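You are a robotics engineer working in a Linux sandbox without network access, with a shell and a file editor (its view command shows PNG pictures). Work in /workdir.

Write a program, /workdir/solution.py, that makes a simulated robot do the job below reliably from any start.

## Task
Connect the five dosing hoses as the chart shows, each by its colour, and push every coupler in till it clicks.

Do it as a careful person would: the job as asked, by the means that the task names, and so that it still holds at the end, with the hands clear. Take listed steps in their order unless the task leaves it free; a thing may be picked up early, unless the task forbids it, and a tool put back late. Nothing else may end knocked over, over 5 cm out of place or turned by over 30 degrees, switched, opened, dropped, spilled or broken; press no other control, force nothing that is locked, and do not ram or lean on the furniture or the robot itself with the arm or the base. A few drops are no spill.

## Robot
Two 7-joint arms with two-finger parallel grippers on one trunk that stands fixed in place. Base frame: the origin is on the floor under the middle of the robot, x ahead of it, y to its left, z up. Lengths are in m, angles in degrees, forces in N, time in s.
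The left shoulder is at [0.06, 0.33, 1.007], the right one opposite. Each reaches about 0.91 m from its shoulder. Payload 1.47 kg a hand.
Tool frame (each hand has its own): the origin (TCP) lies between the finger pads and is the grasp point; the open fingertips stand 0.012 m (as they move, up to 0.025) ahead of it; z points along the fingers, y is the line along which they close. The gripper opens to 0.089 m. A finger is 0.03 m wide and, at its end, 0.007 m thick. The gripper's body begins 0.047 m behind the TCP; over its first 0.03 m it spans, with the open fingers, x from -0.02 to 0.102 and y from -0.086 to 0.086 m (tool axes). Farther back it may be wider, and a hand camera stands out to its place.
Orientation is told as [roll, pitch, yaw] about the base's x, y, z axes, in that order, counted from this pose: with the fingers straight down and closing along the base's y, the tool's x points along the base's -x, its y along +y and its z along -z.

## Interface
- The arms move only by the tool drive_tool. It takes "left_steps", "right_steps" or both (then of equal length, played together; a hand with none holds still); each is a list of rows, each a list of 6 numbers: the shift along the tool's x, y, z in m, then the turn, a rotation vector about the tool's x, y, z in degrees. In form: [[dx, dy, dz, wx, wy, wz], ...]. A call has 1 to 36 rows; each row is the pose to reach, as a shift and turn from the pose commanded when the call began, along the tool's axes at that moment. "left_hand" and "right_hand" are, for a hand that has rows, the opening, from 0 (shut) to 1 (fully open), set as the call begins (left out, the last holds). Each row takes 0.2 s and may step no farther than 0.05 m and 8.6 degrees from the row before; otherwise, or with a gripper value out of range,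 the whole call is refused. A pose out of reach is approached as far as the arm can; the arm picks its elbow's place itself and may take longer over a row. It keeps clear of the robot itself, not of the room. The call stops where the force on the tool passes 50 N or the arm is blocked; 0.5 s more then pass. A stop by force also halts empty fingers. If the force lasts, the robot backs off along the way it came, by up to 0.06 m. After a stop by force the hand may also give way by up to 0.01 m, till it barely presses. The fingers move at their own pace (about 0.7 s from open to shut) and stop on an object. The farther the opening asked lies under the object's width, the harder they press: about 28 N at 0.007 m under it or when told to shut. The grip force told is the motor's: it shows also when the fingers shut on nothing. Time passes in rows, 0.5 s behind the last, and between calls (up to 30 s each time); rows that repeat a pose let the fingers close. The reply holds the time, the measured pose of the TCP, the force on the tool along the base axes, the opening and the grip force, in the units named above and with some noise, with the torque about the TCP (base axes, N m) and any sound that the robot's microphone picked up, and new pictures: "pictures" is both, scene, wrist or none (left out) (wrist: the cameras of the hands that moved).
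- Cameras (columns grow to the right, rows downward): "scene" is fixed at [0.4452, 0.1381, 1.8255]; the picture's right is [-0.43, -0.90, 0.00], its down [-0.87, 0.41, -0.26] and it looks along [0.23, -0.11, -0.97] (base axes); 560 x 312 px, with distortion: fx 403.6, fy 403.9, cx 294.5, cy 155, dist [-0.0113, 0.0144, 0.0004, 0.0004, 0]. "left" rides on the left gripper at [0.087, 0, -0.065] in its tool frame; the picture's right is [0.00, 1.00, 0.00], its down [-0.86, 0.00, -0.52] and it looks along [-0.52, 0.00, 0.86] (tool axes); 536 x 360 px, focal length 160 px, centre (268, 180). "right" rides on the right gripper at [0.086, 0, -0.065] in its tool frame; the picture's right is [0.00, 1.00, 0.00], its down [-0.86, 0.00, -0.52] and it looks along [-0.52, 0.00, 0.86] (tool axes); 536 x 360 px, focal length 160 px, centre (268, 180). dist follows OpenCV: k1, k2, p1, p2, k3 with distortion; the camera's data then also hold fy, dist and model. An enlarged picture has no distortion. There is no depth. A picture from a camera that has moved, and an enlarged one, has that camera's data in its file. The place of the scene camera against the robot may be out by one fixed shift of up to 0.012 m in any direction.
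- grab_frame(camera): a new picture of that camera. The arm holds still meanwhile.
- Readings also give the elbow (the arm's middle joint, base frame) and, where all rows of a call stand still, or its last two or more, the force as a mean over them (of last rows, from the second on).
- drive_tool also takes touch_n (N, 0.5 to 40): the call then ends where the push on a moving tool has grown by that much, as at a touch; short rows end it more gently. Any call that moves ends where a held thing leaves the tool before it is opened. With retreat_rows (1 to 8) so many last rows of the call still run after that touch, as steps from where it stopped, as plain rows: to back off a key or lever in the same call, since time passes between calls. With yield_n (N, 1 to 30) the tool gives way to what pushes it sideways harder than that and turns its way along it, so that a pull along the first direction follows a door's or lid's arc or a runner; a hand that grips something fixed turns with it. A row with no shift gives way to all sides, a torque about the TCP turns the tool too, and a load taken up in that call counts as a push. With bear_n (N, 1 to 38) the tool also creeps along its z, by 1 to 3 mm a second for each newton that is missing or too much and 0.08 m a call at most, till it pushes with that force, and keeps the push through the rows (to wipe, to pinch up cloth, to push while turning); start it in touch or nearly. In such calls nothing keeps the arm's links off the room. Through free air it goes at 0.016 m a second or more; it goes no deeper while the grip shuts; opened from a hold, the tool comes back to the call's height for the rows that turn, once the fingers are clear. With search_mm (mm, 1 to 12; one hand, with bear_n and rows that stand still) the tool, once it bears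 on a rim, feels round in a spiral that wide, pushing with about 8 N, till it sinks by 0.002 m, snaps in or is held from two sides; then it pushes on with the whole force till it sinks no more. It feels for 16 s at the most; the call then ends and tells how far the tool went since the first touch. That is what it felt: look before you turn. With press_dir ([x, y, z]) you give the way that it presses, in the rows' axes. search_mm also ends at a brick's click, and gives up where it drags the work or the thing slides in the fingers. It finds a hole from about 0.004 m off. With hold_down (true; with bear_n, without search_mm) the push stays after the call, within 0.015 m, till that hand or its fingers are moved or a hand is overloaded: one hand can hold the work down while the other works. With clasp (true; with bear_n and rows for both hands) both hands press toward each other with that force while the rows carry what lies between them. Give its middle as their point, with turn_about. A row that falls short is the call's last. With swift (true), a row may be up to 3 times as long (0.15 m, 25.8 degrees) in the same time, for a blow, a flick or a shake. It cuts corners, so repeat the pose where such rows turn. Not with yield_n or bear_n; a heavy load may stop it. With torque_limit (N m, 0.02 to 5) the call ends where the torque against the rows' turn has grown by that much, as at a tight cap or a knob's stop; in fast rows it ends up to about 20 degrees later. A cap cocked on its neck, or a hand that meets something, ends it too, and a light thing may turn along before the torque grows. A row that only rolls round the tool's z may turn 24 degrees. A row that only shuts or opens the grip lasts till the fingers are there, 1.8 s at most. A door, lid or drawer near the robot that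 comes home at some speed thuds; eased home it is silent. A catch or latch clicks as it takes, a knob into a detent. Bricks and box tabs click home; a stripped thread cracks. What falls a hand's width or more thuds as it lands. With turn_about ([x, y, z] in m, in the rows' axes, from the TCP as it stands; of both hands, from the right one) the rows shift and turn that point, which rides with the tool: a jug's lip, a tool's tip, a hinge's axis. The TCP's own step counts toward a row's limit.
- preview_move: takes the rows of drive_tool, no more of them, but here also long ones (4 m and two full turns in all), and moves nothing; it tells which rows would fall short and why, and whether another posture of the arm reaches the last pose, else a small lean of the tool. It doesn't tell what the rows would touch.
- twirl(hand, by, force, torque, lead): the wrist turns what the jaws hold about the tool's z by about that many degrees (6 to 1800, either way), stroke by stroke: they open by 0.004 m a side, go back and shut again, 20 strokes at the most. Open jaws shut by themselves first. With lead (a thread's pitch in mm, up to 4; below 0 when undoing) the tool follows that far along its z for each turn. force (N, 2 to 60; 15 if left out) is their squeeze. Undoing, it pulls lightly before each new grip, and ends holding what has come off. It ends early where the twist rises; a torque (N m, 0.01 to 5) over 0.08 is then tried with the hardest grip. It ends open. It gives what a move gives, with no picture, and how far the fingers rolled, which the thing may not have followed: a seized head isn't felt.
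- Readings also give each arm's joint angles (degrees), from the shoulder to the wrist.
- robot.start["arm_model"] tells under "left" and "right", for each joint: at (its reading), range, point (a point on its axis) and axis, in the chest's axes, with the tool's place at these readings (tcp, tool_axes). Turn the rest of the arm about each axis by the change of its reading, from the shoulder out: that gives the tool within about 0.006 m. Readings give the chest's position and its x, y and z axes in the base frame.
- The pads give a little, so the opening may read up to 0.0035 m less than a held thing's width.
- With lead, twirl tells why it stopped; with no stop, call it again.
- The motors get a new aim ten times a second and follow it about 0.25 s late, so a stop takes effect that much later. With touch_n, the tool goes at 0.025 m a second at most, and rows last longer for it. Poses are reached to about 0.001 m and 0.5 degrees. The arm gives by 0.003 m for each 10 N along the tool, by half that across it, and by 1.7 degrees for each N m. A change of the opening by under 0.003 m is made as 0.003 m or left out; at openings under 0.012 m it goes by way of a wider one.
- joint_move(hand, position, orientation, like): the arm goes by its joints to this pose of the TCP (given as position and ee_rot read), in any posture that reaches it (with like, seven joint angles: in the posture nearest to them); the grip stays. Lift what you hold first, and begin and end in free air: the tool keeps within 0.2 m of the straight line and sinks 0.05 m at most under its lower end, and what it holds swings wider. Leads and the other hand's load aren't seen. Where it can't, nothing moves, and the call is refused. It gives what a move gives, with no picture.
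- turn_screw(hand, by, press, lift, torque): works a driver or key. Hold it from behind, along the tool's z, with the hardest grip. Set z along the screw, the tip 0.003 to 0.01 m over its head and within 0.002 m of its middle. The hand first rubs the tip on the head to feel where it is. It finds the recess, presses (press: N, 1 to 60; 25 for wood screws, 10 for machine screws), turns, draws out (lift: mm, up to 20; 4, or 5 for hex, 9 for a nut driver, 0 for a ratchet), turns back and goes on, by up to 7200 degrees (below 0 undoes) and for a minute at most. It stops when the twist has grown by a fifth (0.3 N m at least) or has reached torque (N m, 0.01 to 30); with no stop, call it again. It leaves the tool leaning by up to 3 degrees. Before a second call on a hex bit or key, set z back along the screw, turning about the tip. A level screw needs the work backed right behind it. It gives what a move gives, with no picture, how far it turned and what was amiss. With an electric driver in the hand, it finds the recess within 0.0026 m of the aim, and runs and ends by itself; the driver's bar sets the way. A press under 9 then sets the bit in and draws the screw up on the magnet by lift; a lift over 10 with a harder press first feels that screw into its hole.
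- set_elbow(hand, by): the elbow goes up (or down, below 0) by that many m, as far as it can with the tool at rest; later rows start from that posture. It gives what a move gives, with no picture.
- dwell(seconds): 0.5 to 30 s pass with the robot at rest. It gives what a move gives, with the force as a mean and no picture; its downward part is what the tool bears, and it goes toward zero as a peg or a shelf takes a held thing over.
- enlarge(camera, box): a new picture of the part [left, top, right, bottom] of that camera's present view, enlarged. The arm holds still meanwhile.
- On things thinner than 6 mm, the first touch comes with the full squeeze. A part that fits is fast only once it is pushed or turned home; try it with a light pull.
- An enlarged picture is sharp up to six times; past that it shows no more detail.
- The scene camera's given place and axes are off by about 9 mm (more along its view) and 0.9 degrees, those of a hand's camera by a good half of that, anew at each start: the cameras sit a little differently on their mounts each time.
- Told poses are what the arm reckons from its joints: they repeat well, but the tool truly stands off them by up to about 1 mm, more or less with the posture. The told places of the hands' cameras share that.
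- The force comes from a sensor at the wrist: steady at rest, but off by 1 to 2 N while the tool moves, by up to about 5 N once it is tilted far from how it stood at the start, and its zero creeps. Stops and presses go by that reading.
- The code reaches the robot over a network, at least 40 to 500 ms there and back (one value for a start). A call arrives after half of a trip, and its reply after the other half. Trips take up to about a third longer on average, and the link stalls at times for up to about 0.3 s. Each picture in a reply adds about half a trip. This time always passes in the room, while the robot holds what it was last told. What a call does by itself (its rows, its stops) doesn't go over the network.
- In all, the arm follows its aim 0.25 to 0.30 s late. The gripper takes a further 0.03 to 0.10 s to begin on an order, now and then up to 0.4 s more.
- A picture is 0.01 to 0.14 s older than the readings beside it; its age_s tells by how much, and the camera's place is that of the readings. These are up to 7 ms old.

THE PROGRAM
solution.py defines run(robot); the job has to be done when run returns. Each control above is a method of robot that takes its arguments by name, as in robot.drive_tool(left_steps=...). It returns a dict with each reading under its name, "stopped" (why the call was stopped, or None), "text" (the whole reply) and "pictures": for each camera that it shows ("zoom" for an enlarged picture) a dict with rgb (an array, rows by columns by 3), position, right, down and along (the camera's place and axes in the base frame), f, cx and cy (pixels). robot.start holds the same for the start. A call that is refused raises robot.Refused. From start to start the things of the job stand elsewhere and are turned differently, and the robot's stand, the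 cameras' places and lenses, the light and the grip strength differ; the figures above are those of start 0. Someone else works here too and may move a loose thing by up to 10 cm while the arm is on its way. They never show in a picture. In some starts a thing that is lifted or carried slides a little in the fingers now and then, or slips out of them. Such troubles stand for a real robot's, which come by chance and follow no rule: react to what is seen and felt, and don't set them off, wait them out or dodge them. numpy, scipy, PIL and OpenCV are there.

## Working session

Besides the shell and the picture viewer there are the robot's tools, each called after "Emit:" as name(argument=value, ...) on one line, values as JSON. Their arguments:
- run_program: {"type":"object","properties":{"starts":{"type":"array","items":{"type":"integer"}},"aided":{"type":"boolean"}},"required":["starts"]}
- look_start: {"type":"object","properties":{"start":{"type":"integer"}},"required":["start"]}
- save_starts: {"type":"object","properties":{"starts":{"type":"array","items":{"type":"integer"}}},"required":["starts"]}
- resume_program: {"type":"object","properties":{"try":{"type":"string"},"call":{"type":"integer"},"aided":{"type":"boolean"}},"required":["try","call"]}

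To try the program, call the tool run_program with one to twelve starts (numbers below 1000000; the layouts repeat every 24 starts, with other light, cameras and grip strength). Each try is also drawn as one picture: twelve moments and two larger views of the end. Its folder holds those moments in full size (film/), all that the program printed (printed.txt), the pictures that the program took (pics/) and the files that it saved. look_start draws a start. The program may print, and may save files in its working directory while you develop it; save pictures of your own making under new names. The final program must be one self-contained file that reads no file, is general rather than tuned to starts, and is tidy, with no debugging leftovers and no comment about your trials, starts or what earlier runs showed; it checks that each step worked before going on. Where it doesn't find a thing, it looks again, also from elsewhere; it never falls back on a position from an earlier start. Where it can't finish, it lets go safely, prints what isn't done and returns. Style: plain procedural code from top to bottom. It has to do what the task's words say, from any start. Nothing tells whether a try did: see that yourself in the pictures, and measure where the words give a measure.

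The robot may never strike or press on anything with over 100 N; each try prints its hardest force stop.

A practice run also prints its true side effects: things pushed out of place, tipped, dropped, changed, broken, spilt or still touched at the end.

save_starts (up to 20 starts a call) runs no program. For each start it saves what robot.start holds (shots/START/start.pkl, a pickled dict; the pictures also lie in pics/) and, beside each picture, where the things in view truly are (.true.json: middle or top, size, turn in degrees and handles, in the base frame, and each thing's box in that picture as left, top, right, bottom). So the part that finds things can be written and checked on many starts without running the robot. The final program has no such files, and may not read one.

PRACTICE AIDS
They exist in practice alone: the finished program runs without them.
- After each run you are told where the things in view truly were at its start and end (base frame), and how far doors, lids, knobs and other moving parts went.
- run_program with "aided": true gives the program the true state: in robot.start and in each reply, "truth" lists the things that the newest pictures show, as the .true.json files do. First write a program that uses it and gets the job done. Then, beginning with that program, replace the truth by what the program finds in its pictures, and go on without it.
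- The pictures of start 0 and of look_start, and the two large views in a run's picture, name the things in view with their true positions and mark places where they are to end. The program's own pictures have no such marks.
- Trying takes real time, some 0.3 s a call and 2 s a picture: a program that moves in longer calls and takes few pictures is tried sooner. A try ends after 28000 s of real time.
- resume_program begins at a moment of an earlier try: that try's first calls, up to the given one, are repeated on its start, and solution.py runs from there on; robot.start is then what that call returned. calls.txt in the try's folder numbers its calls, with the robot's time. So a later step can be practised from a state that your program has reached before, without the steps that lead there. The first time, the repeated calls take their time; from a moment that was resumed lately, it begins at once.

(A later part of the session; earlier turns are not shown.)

```bash
cd /workdir && ls && wc -l src/* dev/*.py && cat src/a_head.py src/b_move.py
```

```text
dev
pics
runs
shots
solution.py
src
start0
v
   129 src/a_head.py
   150 src/b_move.py
   330 src/c_see.py
   113 src/d_task.py
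   322 src/e_act.py
    24 src/f_run.py
    19 dev/aid.py
    54 dev/base.py
    24 dev/e1.py
    26 dev/e2.py
    42 dev/e3.py
    47 dev/e4.py
    17 dev/e5.py
    24 dev/fake.py
   100 dev/hook.py
    26 dev/kin.py
    34 dev/kin2.py
    34 dev/lib.py
    15 dev/mont.py
    43 dev/t1.py
    20 dev/t10.py
     7 dev/t11.py
    27 dev/t12.py
    32 dev/t13.py
     9 dev/t14.py
     9 dev/t15.py
    12 dev/t16.py
    10 dev/t17.py
    41 dev/t2.py
    15 dev/t3.py
    24 dev/t4.py
    14 dev/t5.py
    21 dev/t6.py
    12 dev/t7.py
    13 dev/t8.py
    13 dev/t9.py
    13 dev/util.py
    19 dev/x1.py
     9 dev/x2.py
    28 dev/x3.py
  1921 total
"""Connects the five dosing hoses as the chart shows and pushes every coupler home."""
from functools import lru_cache

import cv2
import numpy as np
from scipy import ndimage
from scipy.optimize import least_squares
from scipy.spatial.transform import Rotation as Rot

X, Y, Z = np.eye(3)
SIDE = {'left': 1, 'right': -1}
TOOL_DOWN = np.diag([-1.0, 1.0, -1.0])
HUES = {'yellow': (41, 72), 'blue': (211, 236), 'red': (-18, 11), 'purple': (252, 292), 'green': (115, 162)}

# A coupler, along its axis from its middle toward the nose: hose, ferrule, coloured hexagon, nose.
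FERRULE_END, BODY_BACK, BODY_FRONT, NOSE_END = -0.027, -0.019, 0.013, 0.027
FLAT_RADIUS, CORNER_RADIUS = 0.008, 0.00924

# The fixed sockets from left to right (pump, injector block, water point), measured from the foot of the
# water point, and the solid parts of the dosing station as boxes in the same measure.
FIXED_SOCKETS = np.array([[-0.004, y, 0.0703] for y in (0.541, 0.469, 0.381, 0.309)]
                         + [[0.0, y, 0.0453] for y in (0.193, 0.140, 0.087)] + [[0.0, 0.0, 0.0703]])
TABLE = np.array([[-0.2, -0.07, -0.08], [0.45, 0.925, 0.0]])
FIXTURES = np.array([
    [[-0.040, 0.265, 0.0], [0.106, 0.585, 0.070]],    # pump
    [[0.035, 0.305, 0.0], [0.106, 0.545, 0.095]],     # its rotors
    [[-0.035, 0.060, 0.0], [0.025, 0.220, 0.045]],    # injector block
    [[0.025, 0.085, 0.0], [0.090, 0.195, 0.035]],     # its pipes
    [[-0.017, -0.012, 0.0], [0.017, 0.012, 0.070]],   # water point
    [[-0.012, -0.017, 0.0], [0.012, 0.017, 0.070]],
    [[0.130, -0.070, 0.0], [0.450, 0.600, 0.400]],    # room for the chart's stand
    [[-0.250, 0.930, -0.5], [0.450, 1.500, 0.190]],   # the machine beside the table
])
CAN_COLOURS = {'yellow': (41, 72), 'blue': (190, 214)}
CAN_HEIGHT = 0.156
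CAN_BOXES = np.array([[[-0.034, -0.058, -0.156], [0.125, 0.058, -0.020]], [[-0.024, -0.024, -0.03], [0.024, 0.024, 0.0]],
                      [[0.030, -0.025, -0.03], [0.125, 0.025, 0.012]]])
PLUGGED_BOX = np.array([[-0.009, -0.009, 0.0], [0.009, 0.009, 0.055]])

FINGER_END = 0.025
PICK_GAP, RELEASE_GAP, FULL_GAP = 0.025, 0.03, 0.089
GRIP_OFFSET = 0.009   # the middle of a held coupler lies this far ahead of the middle of the pads

# What is known so far: the robot's latest readings, the cameras' offsets, sockets, hoses.
S = {}


# ---------------------------------------------------------------- geometry

def unit(v):
    v = np.asarray(v, float)
    return v / np.linalg.norm(v, axis=-1, keepdims=True)


def turn(axis, degrees):
    return Rot.from_rotvec(np.multiply.outer(np.radians(degrees), axis)).as_matrix()


def angle_between(a, b):
    return np.degrees(np.arccos(np.clip(np.sum(unit(a) * unit(b), -1), -1, 1)))


def tool_frame(roll, pitch, yaw):
    return Rot.from_euler('xyz', [roll, pitch, yaw], degrees=True).as_matrix() @ TOOL_DOWN


def grip_frame(axis, side, lean):
    """Tool axes for a coupler with this axis, taken from that side, the fingers leaning to its nose."""
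    side = unit(side - np.dot(side, axis) * axis)
    cos, sin = np.cos(np.radians(lean)), np.sin(np.radians(lean))
    x, z = -axis * cos - side * sin, axis * sin - side * cos
    return np.column_stack([x, np.cross(z, x), z])


def between(start, end, share):
    """The pose that share of the way from one pose to another."""
    swing = Rot.from_matrix(start[1].T @ end[1]).as_rotvec()
    return start[0] + share * (end[0] - start[0]), start[1] @ Rot.from_rotvec(share * swing).as_matrix()


def swing_between(a, b):
    return np.degrees(Rot.from_matrix(a.T @ b).magnitude())


# ---------------------------------------------------------------- the arms

def forward(hand, joints):
    """TCP places, tool axes, joint points and joint axes for rows of joint angles."""
    model = S['arm_model'][hand]
    change = np.radians(np.atleast_2d(joints) - model['at'])
    rot, shift = np.tile(np.eye(3), (len(change), 1, 1)), np.tile(S['chest'], (len(change), 1))
    points, axes = [], []
    for point, axis, angle in zip(np.array(model['point']), unit(model['axis']), change.T[:, :, None, None]):
        points.append(rot @ point + shift)
        axes.append(rot @ axis)
        skew = np.cross(np.eye(3), axis)
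        rot = rot @ (np.eye(3) + np.sin(angle) * skew + (1 - np.cos(angle)) * skew @ skew)
        shift = points[-1] - rot @ point
    return rot @ model['tcp'] + shift, rot @ np.transpose(model['tool_axes']), np.stack(points, 1), np.stack(axes, 1)


def joint_limits(hand):
    low, high = np.transpose(S['arm_model'][hand]['range']) + [[4], [-4]]
    return np.maximum(low, [-120, -90, -80, 25, -85, -180, -180]), np.minimum(high, [120, 110, 80, 168, 85, 180, 180])


def inverse(hand, places, frames):
    """Joint angles (elbow up, forearm little rolled) for tool poses, and their strain: inf where out of reach."""
    places, frames = np.reshape(places, (-1, 3)), np.reshape(frames, (-1, 3, 3))
    count = len(places)
    places, frames = np.tile(places, (2, 1)), np.tile(frames, (2, 1, 1))
    joints = np.repeat([[0.0, 20, 0, 100, 0, 55, 0], [0.0, 30, 0, 115, 0, -35, 0]], count, 0)
    low, high = joint_limits(hand)
    for left in np.linspace(1, 0, 40):
        place, frame, points, axes = forward(hand, joints)
        miss = np.hstack([places - place, 0.3 * Rot.from_matrix(frames @ frame.transpose(0, 2, 1)).as_rotvec()])
        slope = np.concatenate([np.cross(axes, place[:, None] - points), 0.3 * axes], 2)
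        pull = (np.array([0, 0, 1, 0, 0.6, 0, 0]) * (0.08 * left ** 3 + 1e-4)) ** 2
        push = np.einsum('nij,nj->ni', slope, miss) - pull * np.radians(joints)
        slope[((joints <= low) & (push < 0)) | ((joints >= high) & (push > 0))] = 0
        push = np.einsum('nij,nj->ni', slope, miss) - pull * np.radians(joints)
        stiffness = slope @ slope.transpose(0, 2, 1) + np.diag(pull + 1e-4 * (left + 0.02))
        step = np.degrees(np.linalg.solve(stiffness, push[..., None])[..., 0])
        joints = np.clip(joints + step / np.maximum(1, np.abs(step).max(1, keepdims=True) / 25), low, high)
    strain = (joints[:, 2] / 60) ** 2 + (joints[:, 4] / 80) ** 2
    strain += (np.clip(1 - np.minimum(joints - low, high - joints) / 15, 0, 1) ** 2).sum(1)
    strain[np.linalg.norm(miss, axis=1) > 0.001] = np.inf
    best = strain.reshape(2, count).argmin(0) * count + np.arange(count)
    return joints[best], strain[best]


def note(reply):
    S['now'].update(reply)
    return reply


def tool_pose(hand):
    return np.array(S['now'][hand + '_position'], float), tool_frame(*S['now'][hand + '_ee_rot'])


@lru_cache
def hand_spheres(gap):
    """Spheres (x, y, z, radius) in the tool frame along the edges of fingers, linkage, body and camera."""
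    half = gap / 2
    finger = [[0.015, half, FINGER_END, 0], [0.015, half + 0.007, FINGER_END, 0], [0.015, half + 0.007, 0.016, 0],
              [0.015, half + 0.013, 0.014, 0], [0.015, half + 0.016, -0.022, 0.001],
              [0.019, 0.053 + 0.86 * min(half, 0.03), -0.045, 0.002], [0.022, 0.052, -0.065, 0.004],
              [0.04, 0.052, -0.15, 0.006]]
    edges = [np.multiply(finger, [x, y, 1, 1]) for x in (-1, 0, 1) for y in (-1, 1)]
    edges += [[[x, -0.052, -0.048, 0.003], [x, 0.052, -0.048, 0.003]] for x in (-0.022, 0.022)]
    edges += [[[-0.057, y, -0.086, 0.005], [-0.057, y, -0.122, 0.005]] for y in (-0.03, 0, 0.03)]
    edges += [[[0.04, 0, -0.1, 0.012], [0.094, 0, -0.083, 0.024]], [[0, 0, -0.16, 0.052], [0, 0, -0.27, 0.052]]]
    spheres = []
    for edge in edges:
        for a, b in zip(np.array(edge[:-1]), np.array(edge[1:])):
            spheres += list(np.linspace(a, b, 2 + int(np.linalg.norm(b - a) / (0.012 + 3 * a[3]))))
    return np.unique(np.round(spheres, 5), axis=0)


def fixture_boxes():
    boxes = list(S['foot'] + FIXTURES)
    for socket in S['sockets'][:2]:
        boxes += list(socket + CAN_BOXES) if np.isfinite(socket).all() else []
    return boxes


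def box_distance(points, boxes):
    """How far points lie from the nearest box; below zero inside one."""
    nearest = np.full(np.shape(points)[:-1], np.inf)
    for low, high in boxes:
        out = np.maximum(low - points, points - high)
        nearest = np.minimum(nearest, np.linalg.norm(np.maximum(out, 0), axis=-1) + np.minimum(out.max(-1), 0))
    return nearest


def clearance(points, radii):
    """For each row of spheres, the room to the table and the room to the things on it."""
    things = fixture_boxes() + [S['sockets'][i] + PLUGGED_BOX for i in S['plugged']]
    return ((box_distance(points, [S['foot'] + TABLE]) - radii).min(-1), (box_distance(points, things) - radii).min(-1))


def hand_clearance(places, frames, gap, held=None):
    spheres = hand_spheres(gap)
    if held:
        spheres = np.vstack([spheres, [*held['centre'] + (NOSE_END - 0.004) * held['axis'], 0.004]])
    return clearance(np.reshape(places, (-1, 1, 3)) + spheres[:, :3] @ np.reshape(frames, (-1, 3, 3)).transpose(0, 2, 1),
                     spheres[:, 3])


def arm_clearance(hand, joints, gap):
    if 'foot' not in S:
        return np.ones(len(joints))
    places, frames, points, _ = forward(hand, joints)
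    forearm = np.linspace(points[:, 5], points[:, 3], 5, axis=1)
    return np.min([*hand_clearance(places, frames, gap, S['held'].get(hand)), *clearance(forearm, 0.055)], 0)


def glide(hand, place, frame=None, gap=None, stride=0.04, **options):
    """A straight move of the tool; returns the reply."""
    start, axes = tool_pose(hand)
    swing = np.zeros(3) if frame is None else Rot.from_matrix(axes.T @ frame).as_rotvec(degrees=True)
    step = np.r_[axes.T @ (place - start), swing]
    count = int(min(35, 1 + max(np.linalg.norm(step[:3]) / stride, np.linalg.norm(swing) / 7)))
    rows = [(step * (i + 1) / count).tolist() for i in range(count)]
    if gap is not None:
        options[hand + '_hand'] = gap / FULL_GAP
    options[hand + '_steps'] = rows if 'touch_n' in options else rows + rows[-1:]
    reply = note(S['robot'].drive_tool(**options))
    if reply['stopped'] and 'touch_n' not in options:
        raise RuntimeError('the %s hand met something: %s' % (hand, reply['stopped']))
    return reply


def set_gap(hand, gap):
    note(S['robot'].drive_tool(**{hand + '_steps': [[0.0] * 6] * 2, hand + '_hand': gap / FULL_GAP}))
    return S['now'][hand + '_finger_gap']


def shifted(hand, joints, place):
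    """The posture with the TCP moved to a place by shoulder and elbow alone."""
    joints, free = np.array(joints, float), [0, 1, 3]
    for _ in range(8):
        (now,), _, (points,), (axes,) = forward(hand, joints)
        slope = np.cross(axes, now - points)[free]
        joints[free] += np.degrees(np.linalg.solve(slope @ slope.T + 1e-3 * np.eye(3), slope @ (place - now)))
    return np.clip(joints, *joint_limits(hand))


def hop(hand, goal, pose=None, stray=0.12, splits=3):
    """Goes by the joints to a posture, in as many hops as it takes to stay clear and near the straight line."""
    gap = S['now'][hand + '_finger_gap']
    path = np.linspace(S['now'][hand + '_joint angles'], goal, 15)
    places, frames = forward(hand, path)[:2]
    near = np.linalg.norm(places[:, None] - np.linspace(places[0], places[-1], 60), axis=2).min(1).max() < stray
    level = places[:, 2].min() > min(places[0, 2], places[-1, 2]) - min(0.03, stray / 2)
    room = arm_clearance(hand, path, gap)
    if (near and level and room.min() > min(0.025, room[0] - 0.004, room[-1] - 0.004)) or not splits:
        if room.min() < min(0.001, room[0] - 0.003, room[-1] - 0.003):
            raise RuntimeError('no clear way for the %s arm' % hand)
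        place, frame = pose or (places[-1], frames[-1])
        angles = Rot.from_matrix(frame @ TOOL_DOWN).as_euler('xyz', degrees=True)
        try:
            reply = note(S['robot'].joint_move(hand=hand, position=place.tolist(), orientation=angles.tolist(),
                                               like=goal.tolist()))
        except S['robot'].Refused:
            if not splits:
                return glide(hand, place, frame)
        else:
            if reply['stopped']:
                raise RuntimeError('the %s arm met something: %s' % (hand, reply['stopped']))
            return reply
    middles = [shifted(hand, path[7], (places[0] + places[-1]) / 2 + k * np.array([-0.006, 0, 0.012])) for k in range(8)]
    rooms = np.minimum(arm_clearance(hand, middles, gap), min(0.04, max(room[0], room[-1])))
    hop(hand, middles[rooms.argmax()], None, stray, splits - 1)
    return hop(hand, goal, pose, stray, splits - 1)


def travel(hand, place, frame, stray=0.12):
    (goal,), (strain,) = inverse(hand, place, frame)
    if not np.isfinite(strain):
        raise RuntimeError('the %s arm does not reach %s' % (hand, np.round(place, 2)))
    hop(hand, goal, (np.array(place, float), frame), stray)


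def facing(hand, place, pitch):
    """Tool axes that point straight away from the shoulder, raised by an angle from straight down, camera on top."""
    away = place - S['chest'] - S['arm_model'][hand]['point'][0]
    return tool_frame(0, pitch, 180 + np.degrees(np.arctan2(away[1], away[0])))


def park(hand):
    place = np.array([0.38, SIDE[hand] * 0.52, 1.06])
    if np.linalg.norm(tool_pose(hand)[0] - place) > 0.02:
        travel(hand, place, facing(hand, place, 15))


def use(hand):
    """Gets the other arm out of this one's way."""
    park('left' if hand == 'right' else 'right')
```

```bash
cd /workdir && cat src/c_see.py
```

```text
# ---------------------------------------------------------------- pictures

def project(picture, points):
    offset = np.asarray(points, float) - picture['position']
    depth = np.maximum(offset @ picture['along'], 1e-3)
    return np.stack([picture['cx'] - 0.5 + picture['f'] * (offset @ picture['right']) / depth,
                     picture['cy'] - 0.5 + picture['f'] * (offset @ picture['down']) / depth], -1)


def rays(picture, pixels):
    """Directions through pixels, each one metre deep along the view."""
    slopes = (np.asarray(pixels, float) + 0.5 - [picture['cx'], picture['cy']]) / picture['f']
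    return picture['along'] + slopes[..., :1] * picture['right'] + slopes[..., 1:] * picture['down']


def on_level(picture, pixels, height):
    ray = rays(picture, pixels)
    return picture['position'] + ray * (height - picture['position'][2]) / np.minimum(ray[..., 2:], -1e-3)


def sample(image, pixels):
    """Values of an image at pixels, zero outside of it."""
    return ndimage.map_coordinates(image, [pixels[..., 1], pixels[..., 0]], order=1, output=np.float32)


def in_view(picture, point, margin=5):
    size = np.array(picture['rgb'].shape[1::-1])
    return bool(np.all(np.abs(project(picture, point) - size / 2) < size / 2 - margin))


def remounted(picture, offset):
    """The picture with its camera shifted and turned on its mount."""
    axes = np.column_stack([picture['right'], picture['down'], picture['along']])
    right, down, along = (axes @ Rot.from_rotvec(offset[3:]).as_matrix()).T
    return dict(picture, position=picture['position'] + axes @ offset[:3], right=right, down=down, along=along)


def rejointed(picture, offsets):
    """The picture with each joint of its arm turned by a small angle."""
    points, axes = picture['joints']
    rot = Rot.from_rotvec(offsets @ axes).as_matrix()
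    return dict(picture, position=picture['position'] + offsets @ np.cross(axes, picture['position'] - points),
                **{key: rot @ picture[key] for key in ('right', 'down', 'along')})


def colour_cast(rgb):
    pixels = rgb[::4, ::4].reshape(-1, 3).astype(np.float32) + 1
    greys = pixels[(pixels.max(1) > 110) & (pixels.max(1) < 246) & (pixels.min(1) > 0.75 * pixels.max(1))]
    return np.median(greys / greys.mean(1, keepdims=True), 0) if len(greys) > 100 else np.ones(3, np.float32)


def wide_picture(hand, corrected=True):
    picture = dict(S['robot'].grab_frame(camera=hand)['pictures'][hand], hand=hand)
    S['cast'][hand] = picture['cast'] = colour_cast(picture['rgb'])
    S['lens'][hand] = picture, tool_pose(hand)
    picture['joints'] = [part[0] for part in forward(hand, S['now'][hand + '_joint angles'])[2:]]
    return remounted(picture, S['mount'][hand]) if corrected else picture


def close_picture(hand, point, zoom):
    """An enlarged picture around a point in the room."""
    last, (old_place, old_frame) = S['lens'][hand]
    place, frame = tool_pose(hand)
    column, row = project(remounted(last, S['mount'][hand]), old_place + old_frame @ frame.T @ (point - place))
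    height, width = last['rgb'].shape[:2]
    left = int(np.clip(column - width / zoom / 2, 0, width - width / zoom))
    top = int(np.clip(row - height / zoom / 2, 0, height - height / zoom))
    reply = S['robot'].enlarge(camera=hand, box=[left, top, left + int(width / zoom), top + int(height / zoom)])
    return remounted(dict(reply['pictures']['zoom'], hand=hand, cast=S['cast'][hand]), S['mount'][hand])


def colour_mask(picture, hues):
    if 'hsv' not in picture:
        balanced = cv2.GaussianBlur(picture['rgb'] / (255 * picture['cast']), (0, 0), 0.6).astype(np.float32)
        picture['hsv'] = cv2.cvtColor(balanced, cv2.COLOR_RGB2HSV)
    hue, saturation, value = np.moveaxis(picture['hsv'], 2, 0)
    return ((hue - hues[0]) % 360 < hues[1] - hues[0]) & (saturation > 0.29) & (saturation * value > 0.05)


def patch(picture, point, size=200, grain=0.0005):
    """The picture redrawn as if its camera looked straight at a point, with a fixed size of pixel there."""
    along = unit(point - picture['position'])
    right = unit(np.cross(picture['down'], along))
    view = dict(position=picture['position'], along=along, right=right, down=np.cross(along, right), cx=size / 2,
                cy=size / 2, f=np.linalg.norm(point - picture['position']) / grain, grain=grain, cast=picture['cast'])
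    pixels = project(picture, view['position'] + rays(view, np.moveaxis(np.mgrid[:size, :size][::-1], 0, 2)))
    return dict(view, rgb=cv2.remap(picture['rgb'], pixels.astype(np.float32), None, cv2.INTER_CUBIC))


# ---------------------------------------------------------------- sockets

def socket_pixels(picture, height, low, high):
    """Pixels and scores of small dark or glinting discs on a level, between two corners on it."""
    xs, ys = np.meshgrid(np.arange(low[0], high[0], 0.001), np.arange(low[1], high[1], 0.001), indexing='ij')
    pixels = project(picture, np.stack([xs, ys, np.full_like(xs, height)], -1)).astype(np.float32)
    grey = cv2.remap(picture['rgb'], pixels, None, cv2.INTER_CUBIC).max(2).astype(np.float32)
    core, soft = cv2.GaussianBlur(grey, (0, 0), 1.4), cv2.GaussianBlur(grey, (0, 0), 0.8)
    ring = np.stack([np.roll(soft, np.round(7 * np.array([np.cos(t), np.sin(t)])).astype(int), (0, 1))
                     for t in np.arange(12) * np.pi / 6])
    darkest, usual, brightest = ring.min(0), np.median(ring, 0), ring.max(0)
    score = (np.maximum(darkest - core, core - brightest) - 0.3 * (brightest - darkest)) / (np.maximum(usual, core) + 25)
    peaks = (score == ndimage.maximum_filter(score, 9)) & (score > 0.12)
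    di, dj = np.mgrid[-6:7, -6:7]
    found = []
    for i, j in np.argwhere(peaks[8:-8, 8:-8]) + 8:
        share = (grey[i - 6:i + 7, j - 6:j + 7] - usual[i, j]) / (core[i, j] - usual[i, j])
        weight = np.clip(share - 0.35, 0, 0.5) * (di ** 2 + dj ** 2 <= 36) + 1e-9
        shift = 0.001 * np.array([(weight * di).sum(), (weight * dj).sum()]) / weight.sum()
        spot = np.array([xs[i, j] + shift[0], ys[i, j] + shift[1], height])
        if angle_between(picture['position'] - spot, Z) < 60:
            found.append([*project(picture, spot), score[i, j]])
    return np.reshape(found, (-1, 3))


def locate_station(pictures):
    """Finds the row of fixed sockets in uncorrected pictures, and with it how the hand cameras sit on their mounts."""
    spots = [socket_pixels(picture, 0.8, (0.6, -0.7), (0.9, 0.45))[:, :2] for picture in pictures]
    best = (0, None)
    for height in np.arange(0.70, 0.785, 0.01):
        feet = np.vstack([on_level(picture, pixels, height + socket[2]) - socket
                          for picture, pixels in zip(pictures, spots) for socket in FIXED_SOCKETS])
        votes = [np.exp(-np.sum((feet - foot) ** 2, 1) / 0.009 ** 2).sum() for foot in feet]
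        if votes and max(votes) > best[0]:
            best = max(votes), feet[np.argmax(votes)]
    if best[1] is None:
        return False

    def unpack(values):
        mounts, offsets = {'left': values[4:10], 'right': values[17:23]}, {'left': values[10:17], 'right': values[23:]}
        views = [rejointed(remounted(view, mounts[view['hand']]), offsets[view['hand']]) for view in pictures]
        return values[:3] + FIXED_SOCKETS @ turn(Z, np.degrees(values[3])).T, mounts, views

    def misses(values):
        sockets, _, views = unpack(values)
        seen = [(project(views[k], sockets[i]) - pixel) / 0.3 for k, i, pixel in sights]
        return np.r_[np.ravel(seen), values[3:] / spread]

    spread = np.r_[0.005, np.tile([0.005, 0.005, 0.008] + [0.007] * 3 + [0.001] * 7, 2)]
    values = np.r_[best[1], np.zeros(len(spread))]
    for tolerance in (0.018, 0.006, 0.003):
        sockets, mounts, views = unpack(values)
        sights = []
        for k, i in np.ndindex(len(views), len(sockets)):
            gaps = np.linalg.norm(on_level(views[k], spots[k], sockets[i, 2]) - sockets[i], axis=1)
            if len(gaps) and gaps.min() < tolerance:
                sights.append((k, i, spots[k][gaps.argmin()]))
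        values = least_squares(misses, values, loss='soft_l1', x_scale=0.001, max_nfev=40).x
    seen_by = np.bincount([k for k, _, _ in sights], minlength=len(pictures))
    good_views = [picture['hand'] for picture, count in zip(pictures, seen_by) if count >= 2]
    if len({i for _, i, _ in sights}) < 7 or min(good_views.count(picture['hand']) for picture in pictures) < 3:
        return False
    S['foot'] = values[:3]
    S['sockets'][2:], S['mount'], _ = unpack(values)
    return True


def can_socket(picture, colour):
    """The socket in the white cap of the can of this colour, or None."""
    height, foot = S['foot'][2] + CAN_HEIGHT, S['foot']
    paint = colour_mask(picture, CAN_COLOURS[colour]).astype(np.float32)
    white = (picture['hsv'][..., 1] < 0.22).astype(np.float32) * (picture['hsv'][..., 2] > 0.35)
    circle = turn(Z, np.arange(0, 360, 15.0)) @ X
    best = (0.0, None)
    for *pixel, score in socket_pixels(picture, height, foot[:2] + [-0.2, 0.45], foot[:2] + [0.25, 1.0]):
        spot = on_level(picture, pixel, height)
        cap = sample(white, project(picture, spot + 0.015 * circle)).mean()
        can = sample(paint, project(picture, spot + 0.036 * circle - 0.022 * Z)).mean()
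        if cap > 0.8 and can > 0.4 and score > best[0]:
            best = score, spot
    return best[1]


# ---------------------------------------------------------------- the chart

def read_chart(picture):
    """For each colour its two sockets, counted from the left: the chart's lines as they leave the row of terminals."""
    labels = sum((k + 1) * colour_mask(picture, hues).astype(np.uint8) for k, hues in enumerate(HUES.values()))
    height, width = labels.shape
    votes = {}
    for slope in np.arange(-0.3, 0.3, 0.012):
        sheared = cv2.warpAffine(labels, np.array([[1, 0, 0], [-slope, 1, slope * width / 2]]), (width, height),
                                 flags=cv2.INTER_NEAREST)
        for row in sheared[np.all([(sheared == k + 1).any(1) for k in range(len(HUES))], 0)]:
            edges = np.flatnonzero(np.diff(row, prepend=0, append=0))
            strokes = [(row[a], (a + b) / 2) for a, b in zip(edges[:-1], edges[1:]) if row[a] and 2 <= b - a <= 12]
            for k in range(len(strokes) - 9):
                colours, columns = zip(*strokes[k:k + 10])
                gaps = np.diff(columns)
                if all(colours.count(c) == 2 for c in colours) and gaps.max() < 2 * gaps.min():
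                    votes[colours] = votes.get(colours, 0) + 1
    order = max(votes, key=votes.get, default=None)
    if order is None or votes[order] < max(4, 0.8 * sum(votes.values())):
        return None
    return {colour: [i for i, c in enumerate(order) if c == k + 1] for k, colour in enumerate(HUES)}


# ---------------------------------------------------------------- couplers

def ring(radius, along, count=6):
    angles = np.arange(count) * 2 * np.pi / count
    return np.column_stack([radius * np.cos(angles), radius * np.sin(angles), np.full(count, along)])


BODY = np.vstack([ring(0.0058, BODY_BACK), ring(CORNER_RADIUS, BODY_BACK + 0.0037), ring(CORNER_RADIUS, BODY_FRONT - 0.0003)])
FERRULE = np.vstack([ring(0.005, BODY_BACK, 8), ring(0.005, FERRULE_END, 8)])
NOSE = np.vstack([ring(0.004, BODY_FRONT, 8), ring(0.004, NOSE_END, 8)])
HOSE_STUB = np.vstack([ring(0.003, FERRULE_END, 8), ring(0.003, FERRULE_END - 0.016, 8)])


def axes_along(axis):
    """Axes for a coupler, the last toward its nose."""
    across = unit(np.cross(Z + 1e-6 * X, axis))
    return np.column_stack([np.cross(across, axis), across, axis])


def coupler_patch(picture, centre, colour):
    view = patch(picture, centre)
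    mask = cv2.morphologyEx(colour_mask(view, HUES[colour]).astype(np.uint8), cv2.MORPH_CLOSE, np.ones((3, 3)))
    inside, outside = (cv2.distanceTransform(m, cv2.DIST_L2, 5) for m in (mask, 1 - mask))
    depth = np.clip(inside - outside + 0.5 - mask, -30, 30) * view['grain']
    return dict(view, mask=mask > 0, depth=cv2.GaussianBlur(depth, (0, 0), 1))


def silhouette(view, centre, axes, parts):
    """An image of convex parts of a coupler, painted in the given order with the given values."""
    image = np.zeros(view['mask'].shape, np.uint8)
    for corners, value in parts:
        outline = cv2.convexHull(np.round(8 * project(view, centre + corners @ axes.T)).astype(np.int32))
        cv2.fillConvexPoly(image, outline, value, shift=3)
    return image


def likeness(view, centre, axes):
    """How well a coupler so placed explains the colour in and just around its outline, from 0 to 1."""
    parts = [(NOSE, 0), (BODY, 1), (FERRULE, 0), (HOSE_STUB, 1)]
    drawn = silhouette(view, centre, axes, parts if axes[:, 2] @ view['along'] > 0 else parts[::-1])
    around = cv2.dilate(drawn, np.ones((15, 15), np.uint8)) > 0
    return (view['mask'] & (drawn > 0)).sum() / max(1, ((view['mask'] & around) | (drawn > 0)).sum())


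def outline_points(view, centre, axes):
    """Points of the hexagon, in its own axes, that lie on its free outline."""
    hull = BODY[cv2.convexHull(project(view, centre + BODY @ axes.T).astype(np.float32), returnPoints=False)[:, 0]]
    points = np.vstack([np.linspace(a, b, 2 + int(np.linalg.norm(b - a) / 0.004))[:-1]
                        for a, b in zip(hull, np.roll(hull, -1, 0))])
    behind = axes[:, 2] @ view['along'] > 0
    cover = silhouette(view, centre, axes, [(FERRULE, 1), (HOSE_STUB, 1)] if behind else [(NOSE, 1), (HOSE_STUB, 1)])
    return points[sample(cv2.dilate(cover, np.ones((3, 3), np.uint8)), project(view, centre + points @ axes.T)) < 0.5]


def fit_outline(views, centre, axes, trust_axes, shifts, turns):
    """Moves a coupler till its outline lies on the colour's edge; shifts and turns tell how far it may well be off."""
    def moved(values):
        return centre + trust_axes @ values[:3], Rot.from_rotvec(trust_axes @ values[3:]).as_matrix() @ axes

    def misses(values):
        place, turned = moved(values)
        edges = [sample(view['depth'], project(view, place + points @ turned.T)) for view, points in zip(views, outlines)]
        edges = np.concatenate(edges) / 0.0006
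        return np.r_[np.sign(edges) * np.sqrt(np.log1p(edges ** 2)), values / spread]

    def slopes(values):
        return np.column_stack([(misses(values + step) - misses(values - step)) / (2 * step.sum())
                                for step in np.diag([1e-4] * 3 + [6e-3] * 3)])

    spread, values = np.r_[shifts, np.radians(turns)], np.zeros(6)
    for _ in range(3):
        outlines = [outline_points(view, *moved(values)) for view in views]
        values = least_squares(misses, values, slopes, x_scale=[0.001] * 3 + [0.06] * 3, max_nfev=8).x
    place, turned = moved(values)
    return dict(centre=place, axes=turned, axis=turned[:, 2], match=np.mean([likeness(v, place, turned) for v in views]))


def measure_coupler(pictures, colour, centre):
    """The pose of a coupler of this colour near a point, from pictures taken at different places."""
    views = [coupler_patch(picture, centre, colour) for picture in pictures]
    steps = np.arange(150) + 0.5
    heights = 1 - 2 * steps / len(steps)
    ways = np.column_stack([np.sqrt(1 - heights ** 2) * np.array([np.cos(2.4 * steps), np.sin(2.4 * steps)])[i]
                            for i in range(2)] + [heights])
    scores = np.array([sum(likeness(view, centre + 0.003 * way, axes_along(way)) for view in views) for way in ways])
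    first = ways[scores.argmax()]
    second = ways[np.where(angle_between(ways, first) > 50, scores, 0).argmax()]
    fits = [fit_outline(views, centre + 0.003 * way, axes_along(way), np.eye(3), [0.01] * 3, [40] * 3)
            for way in (first, second)]
    best = max(fits, key=lambda fit: fit['match'])
    rolled = fit_outline(views, best['centre'], turn(best['axis'], 30) @ best['axes'], np.eye(3), [0.01] * 3, [40] * 3)
    return max(best, rolled, key=lambda fit: fit['match'])


def thick_spots(picture, colour):
    """Pixels where this colour is thicker than a hose and thinner than a can, with half the thickness in pixels."""
    mask = cv2.resize(colour_mask(picture, HUES[colour]).astype(np.uint8), None, fx=2, fy=2)
    thickness = cv2.distanceTransform(cv2.morphologyEx(mask, cv2.MORPH_CLOSE, np.ones((3, 3))), cv2.DIST_L2, 5) / 2
    expected = FLAT_RADIUS * picture['f'] / (picture['position'][2] - S['foot'][2])
    smooth = cv2.GaussianBlur(thickness ** 2, (0, 0), 1.6 * expected)
    peaks = (smooth == cv2.dilate(smooth, np.ones((int(4 * expected),) * 2))) & (smooth > 0)
    peaks = np.argwhere(peaks & (thickness > 0.3 * expected) & (thickness < 3 * expected))
    return (peaks[:, ::-1] - 0.5) / 2, thickness[peaks[:, 0], peaks[:, 1]]


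def could_be_loose(point):
    low, high = S['foot'] + TABLE
    return (np.all(point > low - [0.08, 0.06, 0.05]) and np.all(point < high + [-0.2, 0.02, 0.22])
            and box_distance(point, fixture_boxes()) > 0.002
            and all(np.linalg.norm(point - S['sockets'][i] - 0.016 * Z) > 0.014 for i in S['plugged']))


def coupler_spots(pictures, colour):
    """Places where pictures from at least two sides show a loose lump of this colour, the best seen first."""
    spots = [(k, ray, half / picture['f']) for k, picture in enumerate(pictures)
             for pixels, halves in [thick_spots(picture, colour)] for ray, half in zip(rays(picture, pixels), halves)]
    crossings = []
    for n, (k, ray, half) in enumerate(spots):
        for j, other, other_half in spots[:n]:
            if j != k and 12 < angle_between(ray, other) < 110:
                eye, other_eye = pictures[k]['position'], pictures[j]['position']
                depths = np.linalg.lstsq(np.column_stack([ray, -other]), other_eye - eye, rcond=None)[0]
                a, b, radii = eye + depths[0] * ray, other_eye + depths[1] * other, depths * [half, other_half]
                if np.linalg.norm(a - b) < 0.007 and 0.0048 < radii.min() and radii.max() < 0.014:
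                    crossings.append((a + b) / 2)
    crossings = np.reshape([point for point in crossings if could_be_loose(point)], (-1, 3))
    found = []
    while len(crossings):
        close = np.linalg.norm(crossings[:, None] - crossings, axis=2) < 0.01
        found.append(np.median(crossings[close[close.sum(1).argmax()]], 0))
        crossings = crossings[np.linalg.norm(crossings - found[-1], axis=1) > 0.02]
    return found
```

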